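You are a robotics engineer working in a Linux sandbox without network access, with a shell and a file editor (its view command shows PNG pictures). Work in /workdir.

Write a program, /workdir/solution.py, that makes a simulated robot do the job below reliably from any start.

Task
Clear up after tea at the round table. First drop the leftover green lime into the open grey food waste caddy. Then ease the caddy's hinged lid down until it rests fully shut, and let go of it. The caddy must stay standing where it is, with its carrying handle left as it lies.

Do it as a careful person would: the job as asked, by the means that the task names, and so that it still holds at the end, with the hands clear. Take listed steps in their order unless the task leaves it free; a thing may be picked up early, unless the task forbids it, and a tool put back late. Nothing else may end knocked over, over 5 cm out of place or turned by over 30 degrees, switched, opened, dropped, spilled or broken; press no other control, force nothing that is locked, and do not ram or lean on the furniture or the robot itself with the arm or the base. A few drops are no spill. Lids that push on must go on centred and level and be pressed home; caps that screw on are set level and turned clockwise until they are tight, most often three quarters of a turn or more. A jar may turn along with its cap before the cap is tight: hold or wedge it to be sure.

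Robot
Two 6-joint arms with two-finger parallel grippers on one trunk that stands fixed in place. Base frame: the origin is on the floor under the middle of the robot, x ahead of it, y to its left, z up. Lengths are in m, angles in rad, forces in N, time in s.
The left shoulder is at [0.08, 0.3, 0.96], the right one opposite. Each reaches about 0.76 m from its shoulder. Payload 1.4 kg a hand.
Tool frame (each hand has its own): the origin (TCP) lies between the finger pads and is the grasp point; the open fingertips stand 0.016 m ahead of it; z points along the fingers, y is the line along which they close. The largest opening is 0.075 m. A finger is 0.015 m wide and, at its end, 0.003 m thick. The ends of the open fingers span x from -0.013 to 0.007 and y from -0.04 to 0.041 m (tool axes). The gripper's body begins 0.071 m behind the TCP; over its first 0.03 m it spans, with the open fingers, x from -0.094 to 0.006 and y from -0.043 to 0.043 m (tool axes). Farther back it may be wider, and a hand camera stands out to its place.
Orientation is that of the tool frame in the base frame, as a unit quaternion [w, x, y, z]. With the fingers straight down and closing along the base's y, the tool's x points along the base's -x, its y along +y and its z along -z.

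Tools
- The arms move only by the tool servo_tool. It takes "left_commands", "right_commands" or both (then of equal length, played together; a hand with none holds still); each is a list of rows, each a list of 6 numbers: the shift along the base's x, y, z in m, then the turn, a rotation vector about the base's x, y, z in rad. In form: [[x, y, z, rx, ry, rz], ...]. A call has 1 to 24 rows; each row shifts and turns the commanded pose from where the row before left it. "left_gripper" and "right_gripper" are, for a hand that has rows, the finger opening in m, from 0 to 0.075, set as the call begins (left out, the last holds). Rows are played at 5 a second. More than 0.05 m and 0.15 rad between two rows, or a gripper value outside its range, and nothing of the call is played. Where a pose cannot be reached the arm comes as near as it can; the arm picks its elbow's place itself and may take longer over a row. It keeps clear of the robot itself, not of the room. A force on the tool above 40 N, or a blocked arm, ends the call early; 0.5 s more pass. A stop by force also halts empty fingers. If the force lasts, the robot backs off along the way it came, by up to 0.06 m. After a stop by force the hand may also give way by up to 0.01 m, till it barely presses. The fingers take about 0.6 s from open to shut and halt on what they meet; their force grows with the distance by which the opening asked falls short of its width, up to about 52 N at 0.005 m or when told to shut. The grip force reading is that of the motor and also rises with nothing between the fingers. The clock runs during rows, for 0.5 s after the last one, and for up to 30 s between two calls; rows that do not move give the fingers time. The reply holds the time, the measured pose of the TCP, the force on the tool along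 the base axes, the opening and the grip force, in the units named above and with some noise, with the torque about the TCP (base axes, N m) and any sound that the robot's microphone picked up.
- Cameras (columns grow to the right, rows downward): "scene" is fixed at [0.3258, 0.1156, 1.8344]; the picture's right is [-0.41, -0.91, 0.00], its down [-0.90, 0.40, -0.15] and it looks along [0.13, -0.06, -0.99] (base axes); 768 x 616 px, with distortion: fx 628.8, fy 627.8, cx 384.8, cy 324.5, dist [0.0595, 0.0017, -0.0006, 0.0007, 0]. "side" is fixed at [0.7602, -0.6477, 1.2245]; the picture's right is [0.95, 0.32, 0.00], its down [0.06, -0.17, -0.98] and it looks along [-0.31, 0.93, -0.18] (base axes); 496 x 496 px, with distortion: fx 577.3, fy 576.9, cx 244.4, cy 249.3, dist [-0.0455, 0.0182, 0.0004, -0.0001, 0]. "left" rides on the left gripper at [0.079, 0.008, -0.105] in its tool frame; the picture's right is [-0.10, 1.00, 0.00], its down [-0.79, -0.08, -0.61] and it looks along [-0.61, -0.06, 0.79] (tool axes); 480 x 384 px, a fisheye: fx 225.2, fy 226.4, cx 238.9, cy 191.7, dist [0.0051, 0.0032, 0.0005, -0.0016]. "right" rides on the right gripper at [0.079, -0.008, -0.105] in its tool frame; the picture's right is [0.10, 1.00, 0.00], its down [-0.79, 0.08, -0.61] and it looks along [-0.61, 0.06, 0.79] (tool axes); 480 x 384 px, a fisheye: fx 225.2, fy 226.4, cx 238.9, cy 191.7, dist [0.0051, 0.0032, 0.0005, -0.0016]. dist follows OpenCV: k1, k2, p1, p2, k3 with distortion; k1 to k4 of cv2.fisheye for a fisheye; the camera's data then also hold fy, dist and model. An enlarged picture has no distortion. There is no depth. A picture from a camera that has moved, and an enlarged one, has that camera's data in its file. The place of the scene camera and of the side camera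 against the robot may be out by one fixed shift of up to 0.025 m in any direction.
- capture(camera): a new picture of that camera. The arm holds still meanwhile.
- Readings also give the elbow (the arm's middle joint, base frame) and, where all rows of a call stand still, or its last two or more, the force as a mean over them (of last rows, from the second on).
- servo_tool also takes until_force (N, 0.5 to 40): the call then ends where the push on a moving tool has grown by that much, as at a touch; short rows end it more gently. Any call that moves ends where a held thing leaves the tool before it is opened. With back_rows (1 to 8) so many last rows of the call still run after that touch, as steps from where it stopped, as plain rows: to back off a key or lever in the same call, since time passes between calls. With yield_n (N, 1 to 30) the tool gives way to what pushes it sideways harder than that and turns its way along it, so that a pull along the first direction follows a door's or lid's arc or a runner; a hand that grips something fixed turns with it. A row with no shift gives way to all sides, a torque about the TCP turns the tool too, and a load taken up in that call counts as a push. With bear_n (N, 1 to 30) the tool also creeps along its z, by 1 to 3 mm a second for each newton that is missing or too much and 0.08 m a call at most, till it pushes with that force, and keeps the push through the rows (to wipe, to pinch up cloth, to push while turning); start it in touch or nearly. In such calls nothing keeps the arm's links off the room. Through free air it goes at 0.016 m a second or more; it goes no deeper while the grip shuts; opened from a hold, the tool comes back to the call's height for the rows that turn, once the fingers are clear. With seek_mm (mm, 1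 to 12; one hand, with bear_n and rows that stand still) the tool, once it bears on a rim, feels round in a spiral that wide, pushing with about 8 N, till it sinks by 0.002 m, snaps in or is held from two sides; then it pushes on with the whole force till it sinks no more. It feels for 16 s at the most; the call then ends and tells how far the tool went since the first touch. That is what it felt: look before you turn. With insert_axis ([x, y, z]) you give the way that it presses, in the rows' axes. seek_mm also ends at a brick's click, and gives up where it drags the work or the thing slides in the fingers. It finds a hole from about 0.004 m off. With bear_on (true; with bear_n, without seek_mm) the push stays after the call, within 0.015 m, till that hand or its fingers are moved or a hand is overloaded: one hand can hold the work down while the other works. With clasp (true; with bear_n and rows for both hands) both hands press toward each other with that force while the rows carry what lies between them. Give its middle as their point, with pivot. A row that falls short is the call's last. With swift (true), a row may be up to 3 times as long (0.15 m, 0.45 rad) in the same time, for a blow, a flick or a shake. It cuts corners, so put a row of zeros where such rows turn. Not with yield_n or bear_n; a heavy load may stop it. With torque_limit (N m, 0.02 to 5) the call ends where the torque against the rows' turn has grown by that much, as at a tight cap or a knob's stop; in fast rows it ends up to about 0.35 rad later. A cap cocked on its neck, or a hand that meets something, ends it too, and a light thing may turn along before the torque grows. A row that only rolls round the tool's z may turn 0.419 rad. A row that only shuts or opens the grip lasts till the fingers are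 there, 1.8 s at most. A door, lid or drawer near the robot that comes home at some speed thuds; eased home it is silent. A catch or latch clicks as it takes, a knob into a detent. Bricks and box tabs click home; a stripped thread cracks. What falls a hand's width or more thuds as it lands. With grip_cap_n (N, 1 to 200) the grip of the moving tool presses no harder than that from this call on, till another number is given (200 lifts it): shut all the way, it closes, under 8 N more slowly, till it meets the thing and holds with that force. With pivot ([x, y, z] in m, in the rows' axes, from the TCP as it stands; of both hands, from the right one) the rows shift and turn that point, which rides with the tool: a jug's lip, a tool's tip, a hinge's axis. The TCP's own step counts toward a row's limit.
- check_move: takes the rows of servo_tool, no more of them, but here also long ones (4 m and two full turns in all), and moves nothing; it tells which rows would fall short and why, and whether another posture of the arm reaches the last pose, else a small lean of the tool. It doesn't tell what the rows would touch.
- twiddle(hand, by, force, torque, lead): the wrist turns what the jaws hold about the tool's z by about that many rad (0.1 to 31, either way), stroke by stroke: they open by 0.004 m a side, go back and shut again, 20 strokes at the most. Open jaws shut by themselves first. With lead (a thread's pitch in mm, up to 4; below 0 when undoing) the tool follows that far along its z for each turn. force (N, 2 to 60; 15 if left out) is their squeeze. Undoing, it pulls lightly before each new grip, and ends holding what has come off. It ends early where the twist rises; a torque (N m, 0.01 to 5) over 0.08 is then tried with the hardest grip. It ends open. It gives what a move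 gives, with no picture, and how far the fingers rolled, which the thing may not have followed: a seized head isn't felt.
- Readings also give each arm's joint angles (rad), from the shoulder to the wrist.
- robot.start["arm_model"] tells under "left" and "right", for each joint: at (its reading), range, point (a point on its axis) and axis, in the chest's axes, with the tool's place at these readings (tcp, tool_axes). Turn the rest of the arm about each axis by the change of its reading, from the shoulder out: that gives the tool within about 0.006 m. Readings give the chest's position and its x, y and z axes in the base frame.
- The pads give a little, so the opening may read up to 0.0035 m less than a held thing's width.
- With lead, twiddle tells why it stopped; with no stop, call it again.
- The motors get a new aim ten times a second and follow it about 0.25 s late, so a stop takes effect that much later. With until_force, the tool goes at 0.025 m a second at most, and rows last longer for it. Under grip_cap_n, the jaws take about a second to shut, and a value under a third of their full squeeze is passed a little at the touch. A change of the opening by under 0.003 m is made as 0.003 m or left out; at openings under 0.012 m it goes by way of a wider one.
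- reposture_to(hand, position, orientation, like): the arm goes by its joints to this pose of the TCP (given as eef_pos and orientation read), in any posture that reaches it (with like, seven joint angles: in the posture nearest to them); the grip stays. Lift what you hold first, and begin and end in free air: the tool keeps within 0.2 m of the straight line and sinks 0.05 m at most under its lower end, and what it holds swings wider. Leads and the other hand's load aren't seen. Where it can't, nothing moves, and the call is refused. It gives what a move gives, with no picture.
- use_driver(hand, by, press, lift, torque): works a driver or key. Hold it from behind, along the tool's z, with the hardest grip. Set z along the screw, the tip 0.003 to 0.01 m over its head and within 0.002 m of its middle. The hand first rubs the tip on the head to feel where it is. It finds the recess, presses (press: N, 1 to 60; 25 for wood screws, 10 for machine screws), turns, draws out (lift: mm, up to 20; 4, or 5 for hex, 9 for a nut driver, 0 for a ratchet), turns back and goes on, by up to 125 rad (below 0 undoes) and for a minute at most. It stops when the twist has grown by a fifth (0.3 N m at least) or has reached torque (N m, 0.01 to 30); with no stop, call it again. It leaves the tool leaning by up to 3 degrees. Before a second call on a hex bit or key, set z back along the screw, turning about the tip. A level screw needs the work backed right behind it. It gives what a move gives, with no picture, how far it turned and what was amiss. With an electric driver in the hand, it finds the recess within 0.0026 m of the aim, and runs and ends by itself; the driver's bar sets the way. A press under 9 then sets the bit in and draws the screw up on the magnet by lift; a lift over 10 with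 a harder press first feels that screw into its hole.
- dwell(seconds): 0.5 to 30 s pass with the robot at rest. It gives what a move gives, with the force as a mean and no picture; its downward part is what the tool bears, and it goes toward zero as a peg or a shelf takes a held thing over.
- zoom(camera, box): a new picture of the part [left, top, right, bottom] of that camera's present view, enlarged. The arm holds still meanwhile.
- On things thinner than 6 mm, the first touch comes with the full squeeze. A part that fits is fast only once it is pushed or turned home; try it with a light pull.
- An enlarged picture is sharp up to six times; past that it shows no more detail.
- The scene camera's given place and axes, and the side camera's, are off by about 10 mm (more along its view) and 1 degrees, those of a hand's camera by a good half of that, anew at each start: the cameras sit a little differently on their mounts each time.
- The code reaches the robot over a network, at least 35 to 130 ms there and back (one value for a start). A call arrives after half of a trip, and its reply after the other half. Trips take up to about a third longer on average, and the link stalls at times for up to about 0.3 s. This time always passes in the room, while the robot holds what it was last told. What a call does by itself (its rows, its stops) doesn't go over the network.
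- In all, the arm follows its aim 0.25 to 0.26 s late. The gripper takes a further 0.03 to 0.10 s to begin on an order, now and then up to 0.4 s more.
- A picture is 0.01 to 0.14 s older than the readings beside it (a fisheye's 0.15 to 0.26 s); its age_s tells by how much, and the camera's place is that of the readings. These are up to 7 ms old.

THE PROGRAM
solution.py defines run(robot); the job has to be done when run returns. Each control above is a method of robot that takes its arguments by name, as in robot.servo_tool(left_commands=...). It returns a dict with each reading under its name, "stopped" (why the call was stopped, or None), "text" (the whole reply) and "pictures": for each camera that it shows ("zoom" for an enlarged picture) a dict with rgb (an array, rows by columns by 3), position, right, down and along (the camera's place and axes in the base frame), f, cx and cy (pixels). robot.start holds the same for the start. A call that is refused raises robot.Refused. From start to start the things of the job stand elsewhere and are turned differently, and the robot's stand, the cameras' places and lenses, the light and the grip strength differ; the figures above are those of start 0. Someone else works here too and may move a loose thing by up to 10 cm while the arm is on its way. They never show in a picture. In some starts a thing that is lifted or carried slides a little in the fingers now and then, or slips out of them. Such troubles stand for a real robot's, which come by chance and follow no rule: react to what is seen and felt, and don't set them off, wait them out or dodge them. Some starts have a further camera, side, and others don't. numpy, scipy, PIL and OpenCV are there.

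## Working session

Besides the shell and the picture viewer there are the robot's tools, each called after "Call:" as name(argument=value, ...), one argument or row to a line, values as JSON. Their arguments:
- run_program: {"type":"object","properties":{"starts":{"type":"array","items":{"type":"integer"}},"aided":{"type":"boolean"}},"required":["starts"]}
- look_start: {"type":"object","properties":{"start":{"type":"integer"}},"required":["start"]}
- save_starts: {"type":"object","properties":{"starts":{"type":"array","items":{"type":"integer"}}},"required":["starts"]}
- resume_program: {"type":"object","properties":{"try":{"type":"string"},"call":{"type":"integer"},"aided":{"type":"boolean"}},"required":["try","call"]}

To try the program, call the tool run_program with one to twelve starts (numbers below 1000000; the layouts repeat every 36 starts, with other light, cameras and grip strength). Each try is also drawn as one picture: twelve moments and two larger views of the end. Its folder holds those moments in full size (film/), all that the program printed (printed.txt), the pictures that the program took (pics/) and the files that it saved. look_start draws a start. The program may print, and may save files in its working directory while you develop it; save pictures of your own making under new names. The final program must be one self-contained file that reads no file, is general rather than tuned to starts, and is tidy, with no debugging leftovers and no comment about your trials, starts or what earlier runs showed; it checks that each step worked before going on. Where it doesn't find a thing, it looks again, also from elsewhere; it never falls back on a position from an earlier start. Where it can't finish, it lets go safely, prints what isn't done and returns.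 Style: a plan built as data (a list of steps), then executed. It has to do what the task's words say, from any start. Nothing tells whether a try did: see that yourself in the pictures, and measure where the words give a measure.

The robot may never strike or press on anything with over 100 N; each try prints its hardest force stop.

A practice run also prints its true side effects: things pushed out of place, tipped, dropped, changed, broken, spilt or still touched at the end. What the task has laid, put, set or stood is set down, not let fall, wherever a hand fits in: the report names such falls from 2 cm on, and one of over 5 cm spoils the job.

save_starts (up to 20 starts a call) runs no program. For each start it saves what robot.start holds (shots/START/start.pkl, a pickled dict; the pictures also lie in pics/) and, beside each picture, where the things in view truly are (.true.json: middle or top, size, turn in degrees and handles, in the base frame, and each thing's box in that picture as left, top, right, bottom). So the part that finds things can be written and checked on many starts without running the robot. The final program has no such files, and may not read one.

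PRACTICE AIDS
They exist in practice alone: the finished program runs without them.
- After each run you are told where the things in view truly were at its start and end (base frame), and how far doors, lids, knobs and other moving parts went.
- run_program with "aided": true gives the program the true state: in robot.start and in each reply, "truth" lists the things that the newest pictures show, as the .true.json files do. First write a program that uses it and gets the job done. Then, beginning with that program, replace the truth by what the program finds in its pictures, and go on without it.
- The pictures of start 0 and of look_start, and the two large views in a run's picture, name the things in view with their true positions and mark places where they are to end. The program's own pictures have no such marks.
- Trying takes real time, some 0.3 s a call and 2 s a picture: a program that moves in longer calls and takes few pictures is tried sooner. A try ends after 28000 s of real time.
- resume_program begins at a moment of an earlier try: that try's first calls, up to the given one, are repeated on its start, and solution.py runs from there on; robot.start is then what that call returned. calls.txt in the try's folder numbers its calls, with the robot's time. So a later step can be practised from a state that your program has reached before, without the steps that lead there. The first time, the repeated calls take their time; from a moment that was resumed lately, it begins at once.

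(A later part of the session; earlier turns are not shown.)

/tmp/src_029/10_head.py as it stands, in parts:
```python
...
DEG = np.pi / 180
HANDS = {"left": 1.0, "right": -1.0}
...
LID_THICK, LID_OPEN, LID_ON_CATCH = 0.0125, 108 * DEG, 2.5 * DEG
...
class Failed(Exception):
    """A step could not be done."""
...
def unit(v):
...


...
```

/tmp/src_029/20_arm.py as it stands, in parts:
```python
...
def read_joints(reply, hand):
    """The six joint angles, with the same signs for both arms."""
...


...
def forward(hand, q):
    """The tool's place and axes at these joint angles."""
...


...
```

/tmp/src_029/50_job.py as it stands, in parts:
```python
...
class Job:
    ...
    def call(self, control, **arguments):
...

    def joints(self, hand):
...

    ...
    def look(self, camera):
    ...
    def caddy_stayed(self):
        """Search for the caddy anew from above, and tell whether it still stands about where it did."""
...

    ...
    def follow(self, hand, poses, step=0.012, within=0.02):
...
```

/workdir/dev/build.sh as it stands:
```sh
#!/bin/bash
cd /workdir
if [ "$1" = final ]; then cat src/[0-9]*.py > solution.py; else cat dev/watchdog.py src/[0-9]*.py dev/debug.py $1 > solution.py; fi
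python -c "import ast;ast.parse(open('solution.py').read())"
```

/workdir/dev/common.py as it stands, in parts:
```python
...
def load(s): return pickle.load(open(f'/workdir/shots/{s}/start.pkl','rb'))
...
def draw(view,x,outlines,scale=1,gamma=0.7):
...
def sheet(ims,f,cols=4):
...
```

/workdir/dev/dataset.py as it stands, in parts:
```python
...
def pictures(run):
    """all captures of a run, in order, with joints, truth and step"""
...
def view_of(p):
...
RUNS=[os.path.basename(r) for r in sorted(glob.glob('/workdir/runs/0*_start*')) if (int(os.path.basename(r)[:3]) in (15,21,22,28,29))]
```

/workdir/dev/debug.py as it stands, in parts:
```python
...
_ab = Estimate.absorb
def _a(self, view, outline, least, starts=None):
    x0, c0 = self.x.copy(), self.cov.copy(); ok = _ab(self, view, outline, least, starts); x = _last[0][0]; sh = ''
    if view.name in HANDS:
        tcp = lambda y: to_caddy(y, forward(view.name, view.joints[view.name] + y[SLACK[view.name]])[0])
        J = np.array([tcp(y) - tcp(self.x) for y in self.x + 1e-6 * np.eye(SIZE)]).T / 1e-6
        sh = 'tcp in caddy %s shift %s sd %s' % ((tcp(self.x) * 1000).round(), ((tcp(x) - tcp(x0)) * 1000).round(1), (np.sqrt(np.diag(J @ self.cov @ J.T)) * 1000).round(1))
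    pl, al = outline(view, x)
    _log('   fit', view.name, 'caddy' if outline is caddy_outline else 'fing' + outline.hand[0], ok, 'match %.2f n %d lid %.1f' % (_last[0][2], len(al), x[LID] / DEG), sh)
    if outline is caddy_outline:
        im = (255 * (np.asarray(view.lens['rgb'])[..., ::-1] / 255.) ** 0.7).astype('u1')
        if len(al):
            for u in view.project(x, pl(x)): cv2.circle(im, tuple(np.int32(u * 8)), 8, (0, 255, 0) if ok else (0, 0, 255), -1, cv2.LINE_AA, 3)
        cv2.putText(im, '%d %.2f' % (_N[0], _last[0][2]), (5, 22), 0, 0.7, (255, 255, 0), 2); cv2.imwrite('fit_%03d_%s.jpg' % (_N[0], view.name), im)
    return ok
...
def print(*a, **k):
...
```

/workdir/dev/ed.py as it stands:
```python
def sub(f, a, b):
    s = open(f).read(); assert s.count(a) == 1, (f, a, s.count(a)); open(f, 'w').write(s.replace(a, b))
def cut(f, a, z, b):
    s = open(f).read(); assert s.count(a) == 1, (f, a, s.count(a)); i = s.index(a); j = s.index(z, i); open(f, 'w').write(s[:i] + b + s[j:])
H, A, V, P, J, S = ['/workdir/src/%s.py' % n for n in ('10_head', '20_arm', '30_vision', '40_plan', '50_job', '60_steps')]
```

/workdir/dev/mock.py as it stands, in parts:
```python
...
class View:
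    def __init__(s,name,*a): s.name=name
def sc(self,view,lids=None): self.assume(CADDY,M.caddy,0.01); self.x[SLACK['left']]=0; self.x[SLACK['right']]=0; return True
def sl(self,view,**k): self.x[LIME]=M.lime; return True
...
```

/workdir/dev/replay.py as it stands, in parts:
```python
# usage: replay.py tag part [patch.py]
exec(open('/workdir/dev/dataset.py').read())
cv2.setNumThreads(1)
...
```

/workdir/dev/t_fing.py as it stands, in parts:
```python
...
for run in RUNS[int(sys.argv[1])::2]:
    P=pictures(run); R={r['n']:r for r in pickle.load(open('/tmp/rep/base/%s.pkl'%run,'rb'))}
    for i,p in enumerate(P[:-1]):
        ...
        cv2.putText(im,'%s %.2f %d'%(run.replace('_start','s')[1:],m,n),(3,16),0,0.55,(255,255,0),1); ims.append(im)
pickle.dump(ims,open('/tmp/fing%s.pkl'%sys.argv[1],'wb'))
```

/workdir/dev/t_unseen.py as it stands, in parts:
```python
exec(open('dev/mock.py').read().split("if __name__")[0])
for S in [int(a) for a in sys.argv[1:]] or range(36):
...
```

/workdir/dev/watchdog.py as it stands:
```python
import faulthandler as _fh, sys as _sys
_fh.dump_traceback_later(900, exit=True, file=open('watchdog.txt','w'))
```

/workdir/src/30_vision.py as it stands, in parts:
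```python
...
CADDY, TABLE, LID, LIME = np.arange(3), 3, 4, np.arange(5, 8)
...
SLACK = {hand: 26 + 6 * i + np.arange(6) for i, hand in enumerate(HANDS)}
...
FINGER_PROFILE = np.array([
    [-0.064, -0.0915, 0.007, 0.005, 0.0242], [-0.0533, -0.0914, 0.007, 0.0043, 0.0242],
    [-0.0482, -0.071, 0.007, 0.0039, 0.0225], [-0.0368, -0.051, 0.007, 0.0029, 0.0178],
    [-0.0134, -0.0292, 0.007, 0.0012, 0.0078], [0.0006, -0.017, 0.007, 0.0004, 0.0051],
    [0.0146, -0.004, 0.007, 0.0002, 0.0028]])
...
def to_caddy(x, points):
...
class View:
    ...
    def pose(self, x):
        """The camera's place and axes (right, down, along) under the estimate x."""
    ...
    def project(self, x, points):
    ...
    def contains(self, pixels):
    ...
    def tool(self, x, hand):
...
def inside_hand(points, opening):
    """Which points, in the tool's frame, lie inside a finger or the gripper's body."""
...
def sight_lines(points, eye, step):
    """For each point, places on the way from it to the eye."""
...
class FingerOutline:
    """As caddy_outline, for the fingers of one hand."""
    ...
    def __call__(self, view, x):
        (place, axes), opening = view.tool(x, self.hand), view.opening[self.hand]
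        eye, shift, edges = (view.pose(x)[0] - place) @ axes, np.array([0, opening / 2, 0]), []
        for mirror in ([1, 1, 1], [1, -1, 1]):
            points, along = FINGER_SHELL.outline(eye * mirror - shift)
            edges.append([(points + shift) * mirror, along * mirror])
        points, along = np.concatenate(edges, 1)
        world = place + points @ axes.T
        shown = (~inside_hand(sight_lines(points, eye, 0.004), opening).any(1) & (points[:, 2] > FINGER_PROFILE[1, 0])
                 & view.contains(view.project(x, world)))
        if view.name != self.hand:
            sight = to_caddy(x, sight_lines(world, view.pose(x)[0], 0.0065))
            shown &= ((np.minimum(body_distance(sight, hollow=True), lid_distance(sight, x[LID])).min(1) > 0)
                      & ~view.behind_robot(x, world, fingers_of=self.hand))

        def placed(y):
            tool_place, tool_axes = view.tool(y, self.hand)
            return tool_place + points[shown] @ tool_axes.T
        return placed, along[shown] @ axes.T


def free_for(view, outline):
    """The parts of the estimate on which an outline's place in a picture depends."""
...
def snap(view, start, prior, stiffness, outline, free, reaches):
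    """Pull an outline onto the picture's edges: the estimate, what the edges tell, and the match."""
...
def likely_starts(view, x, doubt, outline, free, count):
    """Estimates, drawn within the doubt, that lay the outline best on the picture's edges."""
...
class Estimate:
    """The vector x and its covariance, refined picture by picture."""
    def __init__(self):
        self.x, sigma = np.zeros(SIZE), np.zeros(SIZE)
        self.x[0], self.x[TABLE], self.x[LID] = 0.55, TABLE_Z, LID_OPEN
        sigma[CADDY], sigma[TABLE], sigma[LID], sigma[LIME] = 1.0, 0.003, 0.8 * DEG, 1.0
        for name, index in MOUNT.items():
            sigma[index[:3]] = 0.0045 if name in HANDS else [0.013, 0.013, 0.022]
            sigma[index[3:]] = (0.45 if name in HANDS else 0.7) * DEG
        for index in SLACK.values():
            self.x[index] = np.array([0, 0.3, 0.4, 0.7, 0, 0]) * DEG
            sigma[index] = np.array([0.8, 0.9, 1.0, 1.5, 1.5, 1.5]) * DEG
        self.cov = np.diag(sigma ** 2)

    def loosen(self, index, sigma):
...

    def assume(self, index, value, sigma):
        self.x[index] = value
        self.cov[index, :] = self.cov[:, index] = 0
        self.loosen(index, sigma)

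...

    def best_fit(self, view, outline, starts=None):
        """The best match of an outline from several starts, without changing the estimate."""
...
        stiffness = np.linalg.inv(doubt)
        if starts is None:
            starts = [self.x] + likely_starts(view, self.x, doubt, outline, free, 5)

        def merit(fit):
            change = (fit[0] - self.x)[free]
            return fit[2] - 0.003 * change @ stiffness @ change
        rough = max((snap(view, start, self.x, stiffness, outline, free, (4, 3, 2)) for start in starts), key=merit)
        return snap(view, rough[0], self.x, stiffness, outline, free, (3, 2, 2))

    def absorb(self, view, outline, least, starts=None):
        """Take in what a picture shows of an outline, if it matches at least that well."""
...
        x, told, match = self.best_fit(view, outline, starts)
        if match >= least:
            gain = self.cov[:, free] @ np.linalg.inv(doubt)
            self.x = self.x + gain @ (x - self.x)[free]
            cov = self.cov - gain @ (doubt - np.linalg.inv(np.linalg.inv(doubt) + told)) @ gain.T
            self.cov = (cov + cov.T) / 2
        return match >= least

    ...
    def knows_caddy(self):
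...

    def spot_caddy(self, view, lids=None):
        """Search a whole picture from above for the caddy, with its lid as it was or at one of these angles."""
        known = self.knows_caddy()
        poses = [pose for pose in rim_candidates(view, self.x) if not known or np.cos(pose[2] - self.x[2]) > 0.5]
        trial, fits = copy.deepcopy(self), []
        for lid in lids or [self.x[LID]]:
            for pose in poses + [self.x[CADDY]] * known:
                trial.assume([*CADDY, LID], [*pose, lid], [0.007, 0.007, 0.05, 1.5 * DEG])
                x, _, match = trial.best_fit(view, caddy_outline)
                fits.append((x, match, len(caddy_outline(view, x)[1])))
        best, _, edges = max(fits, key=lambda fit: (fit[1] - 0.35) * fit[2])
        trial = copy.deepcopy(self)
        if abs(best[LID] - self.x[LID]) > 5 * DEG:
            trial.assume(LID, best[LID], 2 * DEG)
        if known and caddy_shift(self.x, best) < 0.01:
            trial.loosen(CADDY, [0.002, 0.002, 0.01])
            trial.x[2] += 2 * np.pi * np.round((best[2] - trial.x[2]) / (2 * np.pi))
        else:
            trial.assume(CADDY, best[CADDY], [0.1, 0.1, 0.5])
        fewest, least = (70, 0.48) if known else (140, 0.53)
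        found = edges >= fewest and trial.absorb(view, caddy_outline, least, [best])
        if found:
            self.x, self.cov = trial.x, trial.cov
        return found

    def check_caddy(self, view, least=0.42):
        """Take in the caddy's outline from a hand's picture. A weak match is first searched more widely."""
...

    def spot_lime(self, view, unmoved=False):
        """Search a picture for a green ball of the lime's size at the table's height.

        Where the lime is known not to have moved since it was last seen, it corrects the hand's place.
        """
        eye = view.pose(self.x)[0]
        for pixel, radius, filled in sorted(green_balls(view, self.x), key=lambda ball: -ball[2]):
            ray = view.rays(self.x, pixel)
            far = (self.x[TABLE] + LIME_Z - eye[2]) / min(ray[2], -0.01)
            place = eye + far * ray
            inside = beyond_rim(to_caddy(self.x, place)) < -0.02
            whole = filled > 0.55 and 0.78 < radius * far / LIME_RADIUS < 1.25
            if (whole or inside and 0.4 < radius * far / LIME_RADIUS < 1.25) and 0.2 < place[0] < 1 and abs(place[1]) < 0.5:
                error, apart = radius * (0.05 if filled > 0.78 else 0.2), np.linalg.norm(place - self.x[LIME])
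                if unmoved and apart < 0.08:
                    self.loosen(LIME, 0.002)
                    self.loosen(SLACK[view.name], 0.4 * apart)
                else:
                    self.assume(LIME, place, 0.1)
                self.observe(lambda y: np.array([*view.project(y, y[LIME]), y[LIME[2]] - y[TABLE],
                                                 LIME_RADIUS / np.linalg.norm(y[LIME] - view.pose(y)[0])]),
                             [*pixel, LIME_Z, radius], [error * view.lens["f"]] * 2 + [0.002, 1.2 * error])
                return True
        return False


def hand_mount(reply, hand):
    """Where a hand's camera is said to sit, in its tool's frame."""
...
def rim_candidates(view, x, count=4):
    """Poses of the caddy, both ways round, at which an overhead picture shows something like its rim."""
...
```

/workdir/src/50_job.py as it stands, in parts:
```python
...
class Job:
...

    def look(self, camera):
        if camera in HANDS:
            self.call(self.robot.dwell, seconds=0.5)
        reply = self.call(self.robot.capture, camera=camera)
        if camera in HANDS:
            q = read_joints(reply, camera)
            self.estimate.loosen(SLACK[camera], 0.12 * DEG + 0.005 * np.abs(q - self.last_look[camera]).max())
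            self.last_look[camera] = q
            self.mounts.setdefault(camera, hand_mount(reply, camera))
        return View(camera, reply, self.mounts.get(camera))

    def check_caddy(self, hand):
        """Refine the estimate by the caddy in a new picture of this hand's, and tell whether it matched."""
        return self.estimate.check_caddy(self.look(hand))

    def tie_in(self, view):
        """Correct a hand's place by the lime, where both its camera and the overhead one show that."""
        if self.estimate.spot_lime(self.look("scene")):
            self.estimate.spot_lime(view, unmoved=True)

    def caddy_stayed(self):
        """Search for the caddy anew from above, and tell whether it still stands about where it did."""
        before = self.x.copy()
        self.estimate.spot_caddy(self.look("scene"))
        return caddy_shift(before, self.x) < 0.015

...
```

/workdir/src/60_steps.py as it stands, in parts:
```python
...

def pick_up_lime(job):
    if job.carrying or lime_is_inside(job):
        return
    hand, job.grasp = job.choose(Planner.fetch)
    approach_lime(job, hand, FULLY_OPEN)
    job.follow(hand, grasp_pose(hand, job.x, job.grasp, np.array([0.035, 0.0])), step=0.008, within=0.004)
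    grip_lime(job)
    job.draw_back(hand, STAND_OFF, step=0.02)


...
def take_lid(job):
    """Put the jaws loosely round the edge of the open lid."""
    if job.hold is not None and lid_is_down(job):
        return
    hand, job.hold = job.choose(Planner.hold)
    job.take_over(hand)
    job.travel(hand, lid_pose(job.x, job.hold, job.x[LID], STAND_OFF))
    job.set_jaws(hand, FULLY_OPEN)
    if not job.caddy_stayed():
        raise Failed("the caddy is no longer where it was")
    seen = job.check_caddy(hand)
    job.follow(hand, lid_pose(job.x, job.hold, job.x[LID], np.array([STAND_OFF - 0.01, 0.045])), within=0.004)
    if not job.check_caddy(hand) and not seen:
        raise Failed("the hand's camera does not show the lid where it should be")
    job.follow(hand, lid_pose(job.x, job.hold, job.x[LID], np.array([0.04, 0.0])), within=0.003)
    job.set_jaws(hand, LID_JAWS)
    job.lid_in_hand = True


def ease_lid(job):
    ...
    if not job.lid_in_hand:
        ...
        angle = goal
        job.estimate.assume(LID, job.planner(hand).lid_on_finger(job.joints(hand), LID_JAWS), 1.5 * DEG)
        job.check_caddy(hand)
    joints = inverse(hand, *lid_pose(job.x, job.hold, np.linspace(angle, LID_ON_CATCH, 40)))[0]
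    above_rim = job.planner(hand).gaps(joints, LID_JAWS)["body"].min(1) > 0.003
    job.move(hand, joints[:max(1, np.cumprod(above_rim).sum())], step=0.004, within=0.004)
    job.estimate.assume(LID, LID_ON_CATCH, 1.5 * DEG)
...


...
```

View /workdir/dev/a.png

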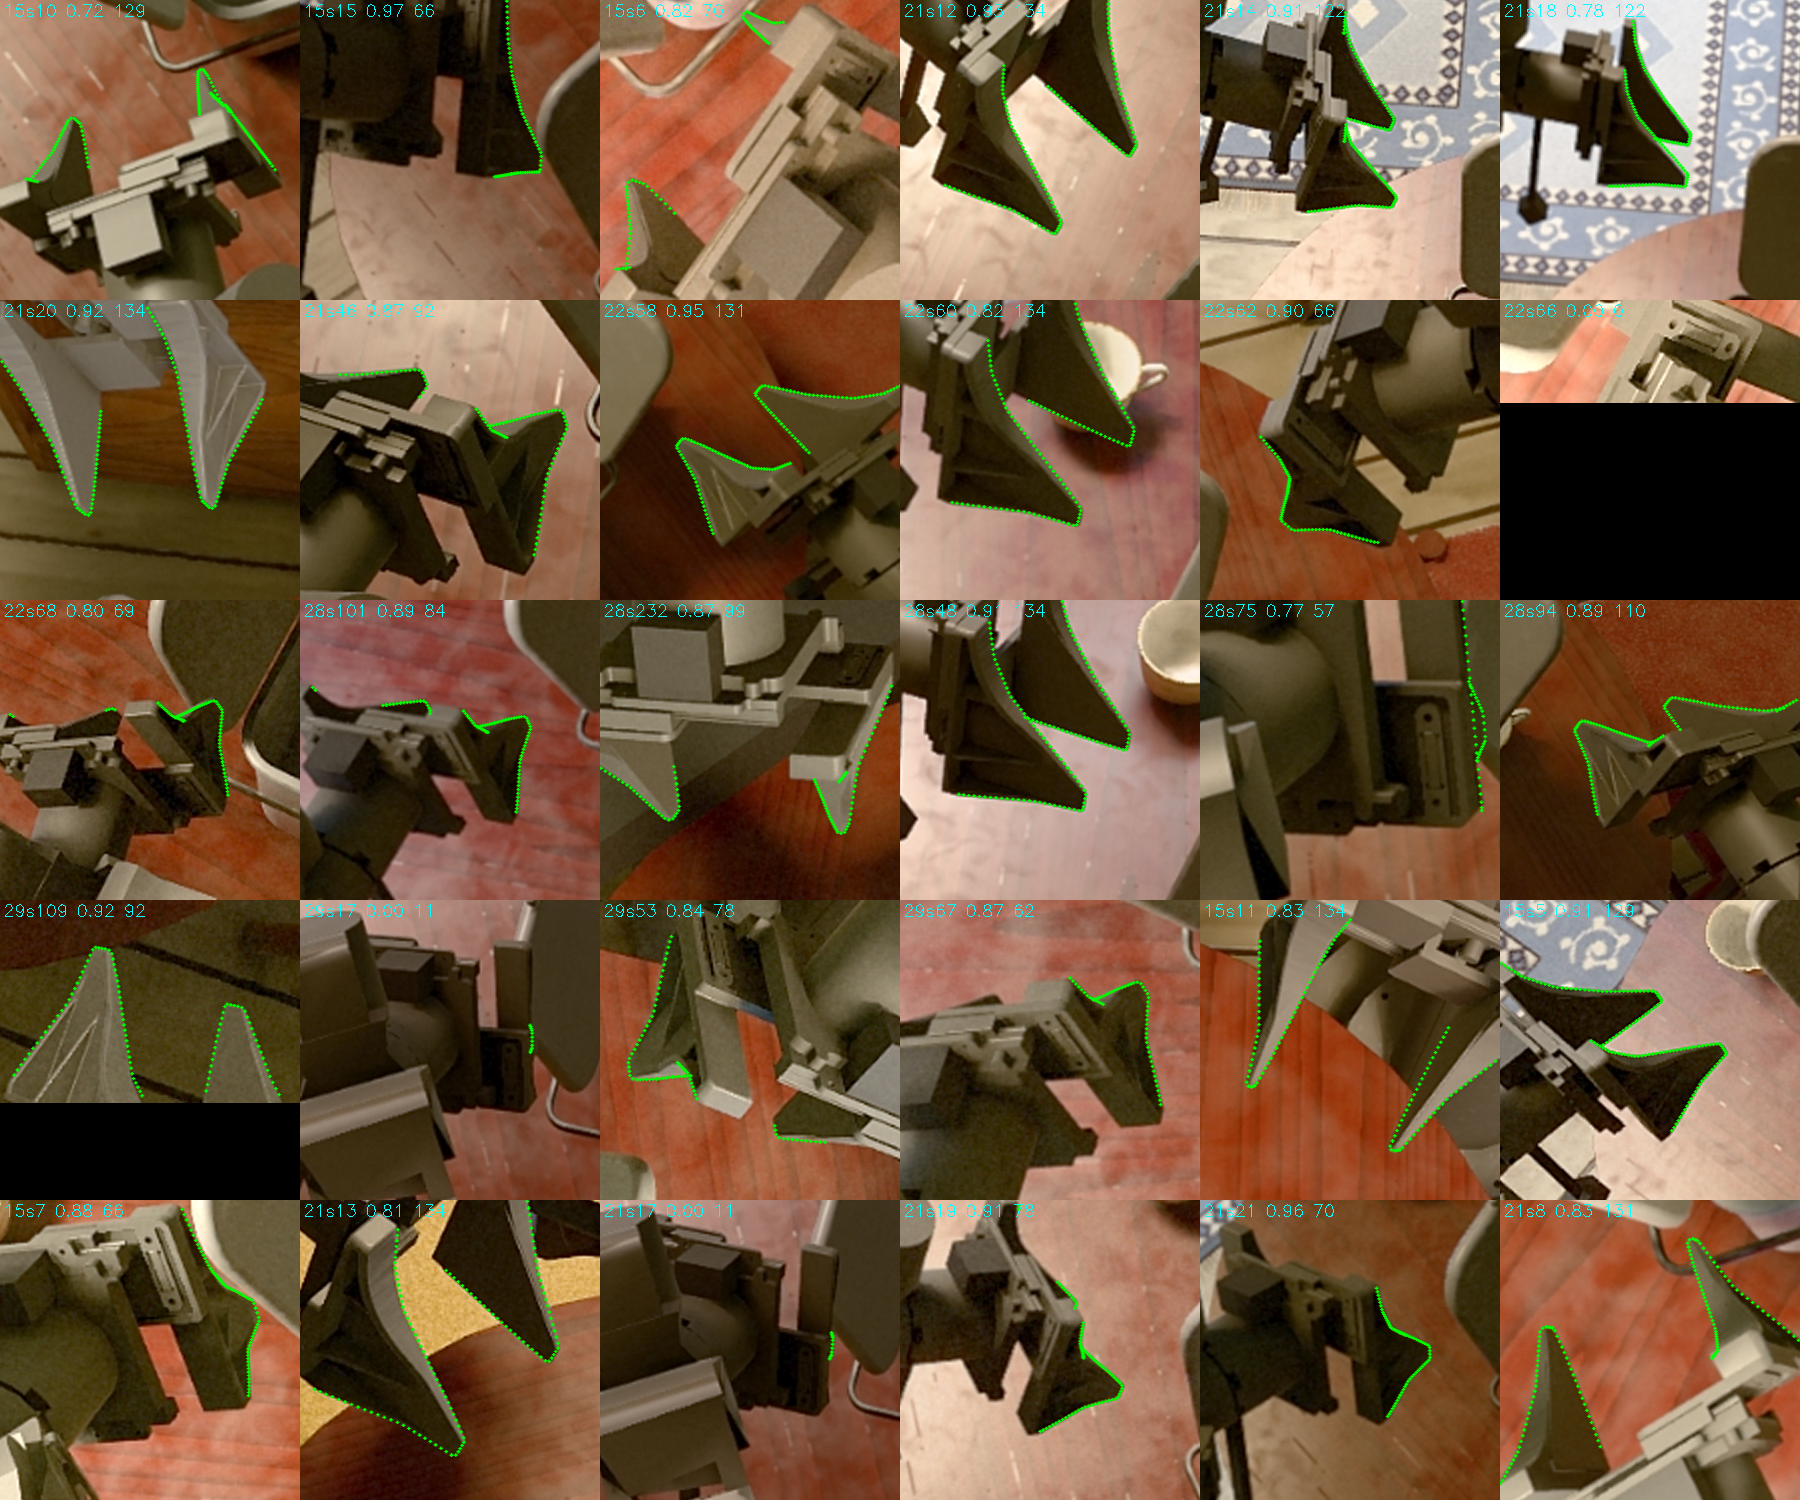

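```bash
cd /workdir; cat > dev/t_fing2.py <<'EOF'
exec(open('/workdir/dev/dataset.py').read())
cv2.setNumThreads(1); ims=[]
for run in [r for r in RUNS if int(r[:3])>=28][int(sys.argv[1])::2]:
    P=pictures(run); R={r['n']:r for r in pickle.load(open('/tmp/rep/base/%s.pkl'%run,'rb'))}; r0=R[min(R)]
    jobs=[([p for p in P if p['name']=='scene'][0],h,r0) for h in HANDS]
    jobs+=[(p,P[i-1]['name'],R[P[i-1]['n']]) for i,p in enumerate(P) if p['name']=='scene' and p['step']=='pick_up_lime' and P[i-1]['n']==p['n']-1 and P[i-1]['n'] in R][:1]
    for p,h,r in jobs:
        v=view_of(p); o=FingerOutline(h); E=Estimate(); E.x=r['x'].copy(); E.cov=r['cov'].copy(); E.loosen(SLACK[h],1.2*DEG); x,told,m=E.best_fit(v,o); n=len(o(v,x)[1])
        sh=(to_caddy(x,v.tool(x,h)[0])-to_caddy(E.x,v.tool(E.x,h)[0]))*1000
        if m==0: print(run,p['n'],h,'hidden'); continue
        u=v.project(x,v.tool(x,h)[0]-0.02*v.tool(x,h)[1][:,2]); im=cv2.copyMakeBorder(draw(v,x,[o],2),400,400,400,400,0); a,b=np.int32(u*2)+400; im=im[b-120:b+120,a-120:a+120].copy()
        cv2.putText(im,'%s/%d %.2f %d %.0f'%(run.replace('_start','s')[1:],p['n'],m,n,np.linalg.norm(sh)),(3,16),0,0.5,(255,255,0),1); ims.append(im)
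pickle.dump(ims,open('/tmp/fing%s.pkl'%sys.argv[1],'wb'))
EOF
export OMP_NUM_THREADS=1 OPENBLAS_NUM_THREADS=1; (timeout 500 python dev/t_fing2.py 0 & timeout 500 python dev/t_fing2.py 1; wait) | wc -l; python - <<'EOF'
exec(open('/workdir/dev/common.py').read())
sheet([i for k in '01' for i in pickle.load(open('/tmp/fing%s.pkl'%k,'rb'))][:48],'dev/a.png',8)
EOF
```

```text
19
```

View /workdir/dev/a.png

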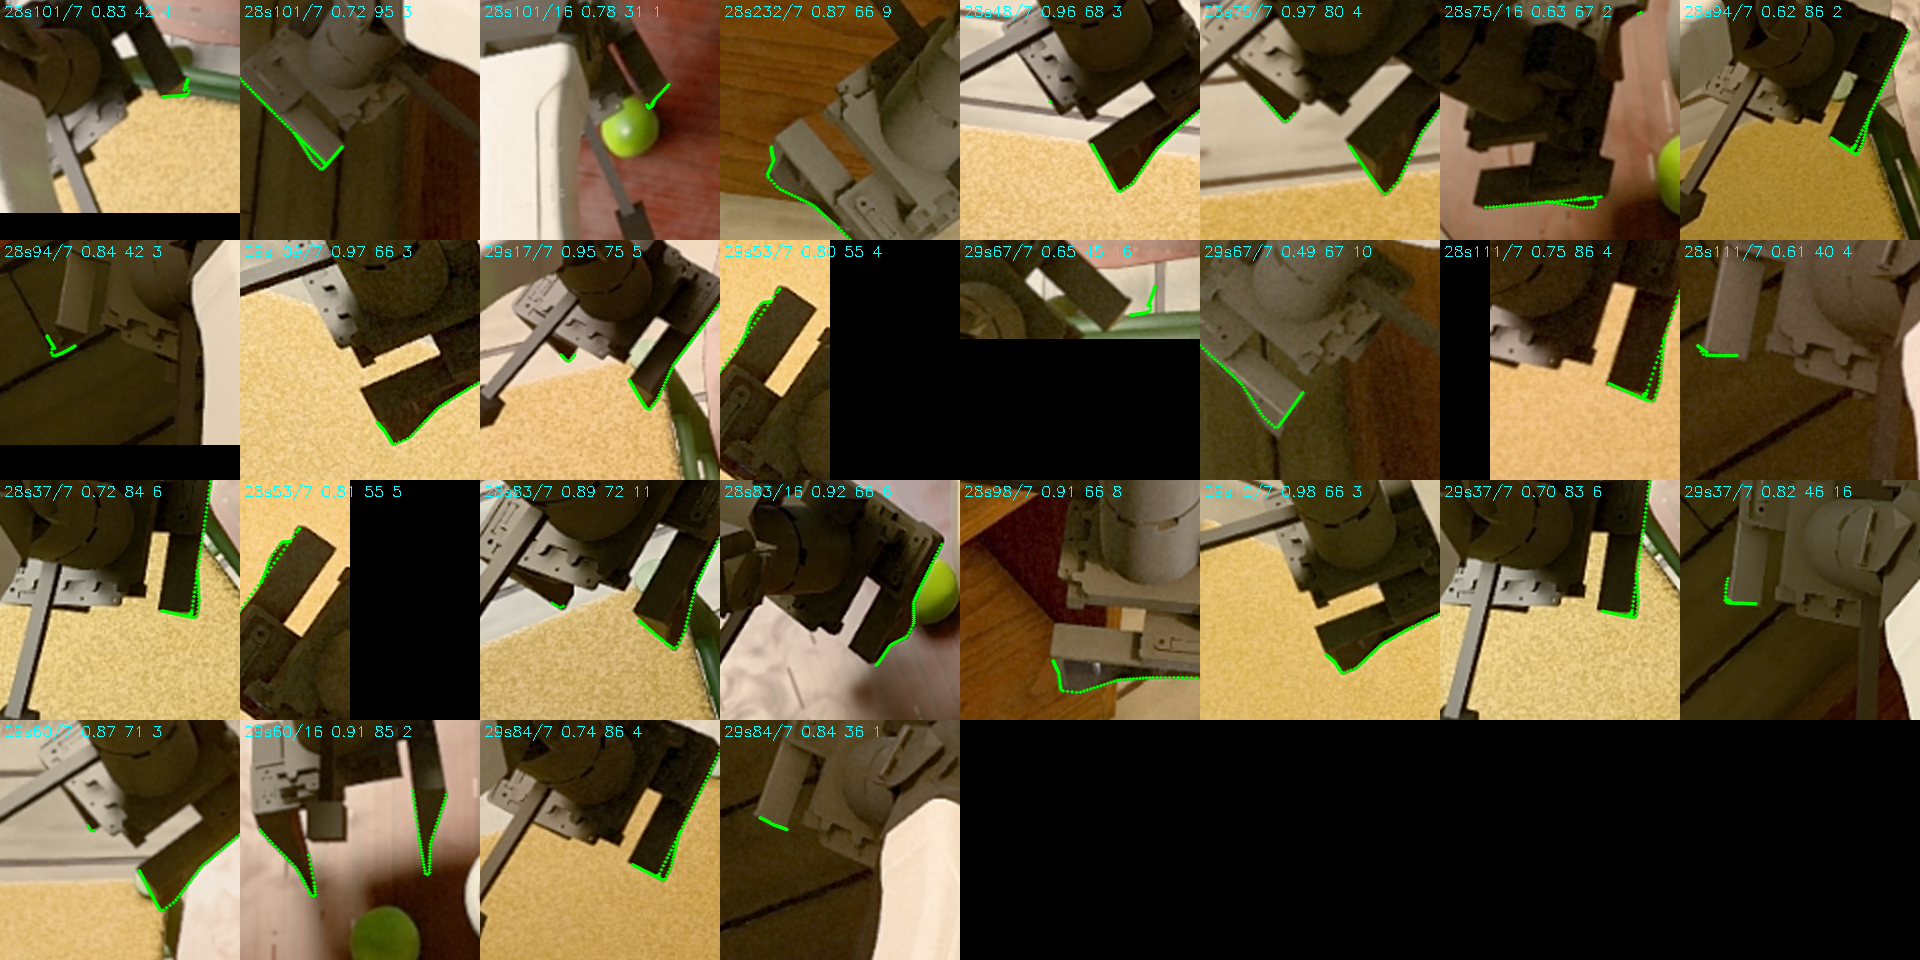

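```bash
cd /workdir; python - <<'EOF'
exec(open('dev/ed.py').read())
sub(V,'''        shown = (~inside_hand(sight_lines(points, eye, 0.004), opening).any(1) & (points[:, 2] > FINGER_PROFILE[1, 0])
                 & view.contains(view.project(x, world)))
''','''        end_on = np.abs((unit(eye - points) * along).sum(1)) > 0.9
        shown = (~inside_hand(sight_lines(points, eye, 0.004), opening).any(1) & ~end_on
                 & (points[:, 2] > FINGER_PROFILE[1, 0]) & view.contains(view.project(x, world)))
''')
sub(V,'''            self.x[index] = np.array([0, 0.3, 0.4, 0.7, 0, 0]) * DEG
            sigma[index] = np.array([0.8, 0.9, 1.0, 1.5, 1.5, 1.5]) * DEG
''','''            sigma[index] = np.array([0.9, 0.9, 1.1, 1.7, 1.7, 2.3]) * DEG
''')
sub(V,'''    def assume(self, index, value, sigma):''','''    def arm_moved(self, hand, change):
        """A joint's reading is off by another amount in each posture."""
        anew = np.array([0.2, 0.2, 0.2, 0.3, 0.3, 0.3]) * DEG * min(1, 10 * np.abs(change).max())
        self.loosen(SLACK[hand], np.hypot(anew, 0.014 * change))

    def assume(self, index, value, sigma):''')
cut(V,"        if starts is None:\n            starts = [self.x] + likely_starts","    def absorb(",'''
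        def merit(fit):
            change = (fit[0] - self.x)[free]
            return fit[2] - 0.003 * change @ stiffness @ change
        best = self.x if start is None else start
        for share in shares:
            starts = [best] + likely_starts(view, best, share * doubt, outline, free, 5)
            best = max((snap(view, x, self.x, stiffness, outline, free, (4, 3, 2)) for x in starts), key=merit)[0]
        return snap(view, best, self.x, stiffness, outline, free, (3, 2, 2))

''')
sub(V,'''    def best_fit(self, view, outline, starts=None):
        """The best match of an outline from several starts, without changing the estimate."""
        free, doubt = free_for(view, outline), self.doubt(view, outline)
        stiffness = np.linalg.inv(doubt)

''','''    def best_fit(self, view, outline, start=None, shares=(1.0, 0.3, 0.1)):
        """The best match of an outline, searched within these shares of the doubt, without changing the estimate."""
        free, doubt = free_for(view, outline), self.doubt(view, outline)
        stiffness = np.linalg.inv(doubt)

''')
sub(V,'''    def absorb(self, view, outline, least, starts=None):
        """Take in what a picture shows of an outline, if it matches at least that well."""
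        free, doubt = free_for(view, outline), self.doubt(view, outline)
        x, told, match = self.best_fit(view, outline, starts)
''','''    def absorb(self, view, outline, least, start=None):
        """Take in what a picture shows of an outline, if it matches at least that well. From a start, it isn't searched."""
        free, doubt = free_for(view, outline), self.doubt(view, outline)
        x, told, match = self.best_fit(view, outline) if start is None else self.best_fit(view, outline, start, ())
''')
sub(V,'''    def spot_caddy(self, view, lids=None):
        """Search a whole picture from above for the caddy, with its lid as it was or at one of these angles."""
        known = self.knows_caddy()
        poses = [pose for pose in rim_candidates(view, self.x) if not known or np.cos(pose[2] - self.x[2]) > 0.5]
''','''    def spot_caddy(self, view, lids=None, anywhere=True):
        """Search a picture from above for the caddy, with its lid as it was or at one of these angles."""
        known, poses = self.knows_caddy(), rim_candidates(view, self.x) if anywhere else []
        poses = [pose for pose in poses if not known or np.cos(pose[2] - self.x[2]) > 0.5]
''')
sub(V,"x, _, match = trial.best_fit(view, caddy_outline)\n","x, _, match = trial.best_fit(view, caddy_outline, shares=[1.0])\n")
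sub(V,"trial.absorb(view, caddy_outline, least, [best])","trial.absorb(view, caddy_outline, least, best)")
sub(V,'''    def spot_lime(self, view, unmoved=False):''','''    def check_fingers(self, view, hand):
        """Take in where the overhead camera shows a hand's fingers, if enough of them is in sight."""
        outline, wide = FingerOutline(hand), copy.deepcopy(self)
        wide.loosen(SLACK[hand], 1.0 * DEG)
        best, _, match = wide.best_fit(view, outline)
        if match < 0.7 or len(outline(view, best)[1]) < 45:
            return False
        self.loosen(SLACK[hand], 0.3 * (best - self.x)[SLACK[hand]])
        return self.absorb(view, outline, 0.65, best)

    def spot_lime(self, view, unmoved=False):''')
cut(J,"    def look(self, camera):","    def caddy_stayed(",'''    def look(self, camera):
        self.call(self.robot.dwell, seconds=0.5)
        reply = self.call(self.robot.capture, camera=camera)
        for hand in HANDS:
            self.estimate.arm_moved(hand, read_joints(reply, hand) - self.last_look[hand])
            self.last_look[hand] = read_joints(reply, hand)
        if camera in HANDS:
            self.mounts.setdefault(camera, hand_mount(reply, camera))
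        return View(camera, reply, self.mounts.get(camera))

    def measure(self, hand, lids=None):
        """Measure a hand against the caddy, from above and with its own camera, and tell whether either worked."""
        above = self.look("scene")
        self.estimate.spot_caddy(above, lids, anywhere=False)
        fingers_seen = self.estimate.check_fingers(above, hand)
        return self.estimate.check_caddy(self.look(hand)) or fingers_seen

    def tie_in(self, view):
        """Correct a hand's place by what the overhead camera shows: its fingers, and a lime that it sees too."""
        above = self.look("scene")
        self.estimate.check_fingers(above, view.name)
        if self.estimate.spot_lime(above):
            self.estimate.spot_lime(view, unmoved=True)

''')
sub(S,"    seen = job.check_caddy(hand)\n","    seen = job.measure(hand)\n")
sub(S,'''    if not job.check_caddy(hand) and not seen:
        raise Failed("the hand's camera does not show the lid where it should be")''','''    if not job.measure(hand) and not seen:
        raise Failed("the cameras do not show the hand at the lid")''')
sub(S,'''LID_JAWS), 1.5 * DEG)
        job.check_caddy(hand)
''','''LID_JAWS), 1.5 * DEG)
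        job.measure(hand, [job.x[LID], LID_OPEN])
        if job.x[LID] > 90 * DEG:
            raise Failed("the lid has not come along")
''')
sub(S,"    job.check_caddy(hand)\n    job.follow(hand, press_pose","    job.measure(hand)\n    job.follow(hand, press_pose")
sub('dev/debug.py',"def _a(self, view, outline, least, starts=None):","def _a(self, view, outline, least, starts=None):\n    hand = getattr(outline, 'hand', view.name)")
sub('dev/debug.py',"""    if view.name in HANDS:
        tcp = lambda y: to_caddy(y, forward(view.name, view.joints[view.name] + y[SLACK[view.name]])[0])""","""    if hand in HANDS:
        tcp = lambda y: to_caddy(y, view.tool(y, hand)[0])""")
sub('dev/debug.py',"    if outline is caddy_outline:\n        im","    if outline is caddy_outline or view.name == 'scene':\n        im")
sub('dev/debug.py',"'fit_%03d_%s.jpg' % (_N[0], view.name)","'fit_%03d_%s%s.jpg' % (_N[0], view.name, '' if outline is caddy_outline else '_' + hand)")
sub('dev/mock.py',"def sc(self,view,lids=None):","Estimate.check_fingers=lambda *a:True\ndef sc(self,view,lids=None,anywhere=True):")
sub('dev/summ.py',"    m=re.match(r'(\\d+) t","    m=re.match(r'\\s+fit scene fing. (\\w+) match ([\\d.]+)',l)\n        if m: fits[(n,'f')]='f'+('' if m[1]=='True' else '!')+m[2][2:]; continue\n        m=re.match(r'(\\d+) t")
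EOF
python -c "import ast;ast.parse(open('/workdir/dev/summ.py').read())"; grep -n "check_caddy" src/*.py; timeout 300 python dev/mock.py 1 17 12; cat dev/t_spot.py | head -20
```

```text
src/30_vision.py:409:    def check_caddy(self, view, least=0.42):
src/50_job.py:71:        return self.estimate.check_caddy(self.look(hand)) or fingers_seen
src/60_steps.py:19:        job.estimate.check_caddy(view, least=GOOD_MATCH)
src/60_steps.py:36:    job.estimate.check_caddy(view)
1 t102 calls 32 pics 30 room 0.31 cpu 7 L0.5/0.98 R0.4/0.97 r0.9/0.89 r0.4/1.00 r1.0/1.15 rest4.3 r0.9/0.99 r0.5/1.01
17 t105 calls 35 pics 30 room 0.31 cpu 8 L0.9/1.16 R0.8/1.19 r1.0/0.89 r0.8/1.19 r0.5/1.12 rest3.6 r1.0/0.99 r0.5/1.00
12 t91 calls 31 pics 30 room 0.24 cpu 6 L0.6/0.98 R0.5/0.98 r0.7/0.89 r0.4/0.98 r0.5/0.96 l0.7/1.04 rest4.3 l0.8/0.96 r0.4/0.99 r0.4/1.00
exec(open('dev/common.py').read())
cv2.setNumThreads(1)
part=int(sys.argv[1]); noise=float(sys.argv[2])
_bf=Estimate.best_fit; last=[0]
def bf(self,*a,**k):
    r=_bf(self,*a,**k); last[0]=r[2]; return r
Estimate.best_fit=bf
for s in [int(a) for a in sys.argv[3:]] or sorted(int(s) for s in os.listdir('shots'))[part::2]:
    d=load(s); T=true_things(s); t=time.time(); E=Estimate(); tc=true_caddy(T); R=np.random.default_rng(s+int(noise*1e4))
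    L=d['pictures']['scene']; L['position']=np.array(L['position'])+noise*np.array(L['along'])*R.choice([-1,1])
    v=View('scene',d); ok=E.spot_caddy(v); e=E.x[:3]-tc; e[2]=wrap(e[2]); m=last[0]; x0=E.x.copy()
    ok2=E.spot_caddy(v,[LID_OPEN,LID_ON_CATCH])
    bad=not ok or not ok2 or abs(e[2])>0.08 or np.linalg.norm(e[:2])>0.06 or caddy_shift(x0,E.x)>0.005 or E.x[LID]<1
    print(s,'BAD' if bad else 'ok','%.2f %.2f'%(m,last[0]),(e*[1000,1000,1/DEG]).round(),'%.1f'%(caddy_shift(x0,E.x)*1000),'%.1fs'%(time.time()-t),flush=True)
```

```bash
cd /workdir; export OMP_NUM_THREADS=1 OPENBLAS_NUM_THREADS=1; (timeout 500 python dev/t_spot.py 0 0.0 & timeout 500 python dev/t_spot.py 1 0.02; wait) | awk '{print $2}' | sort | uniq -c; dev/build.sh
```

```text
     56 ok
```

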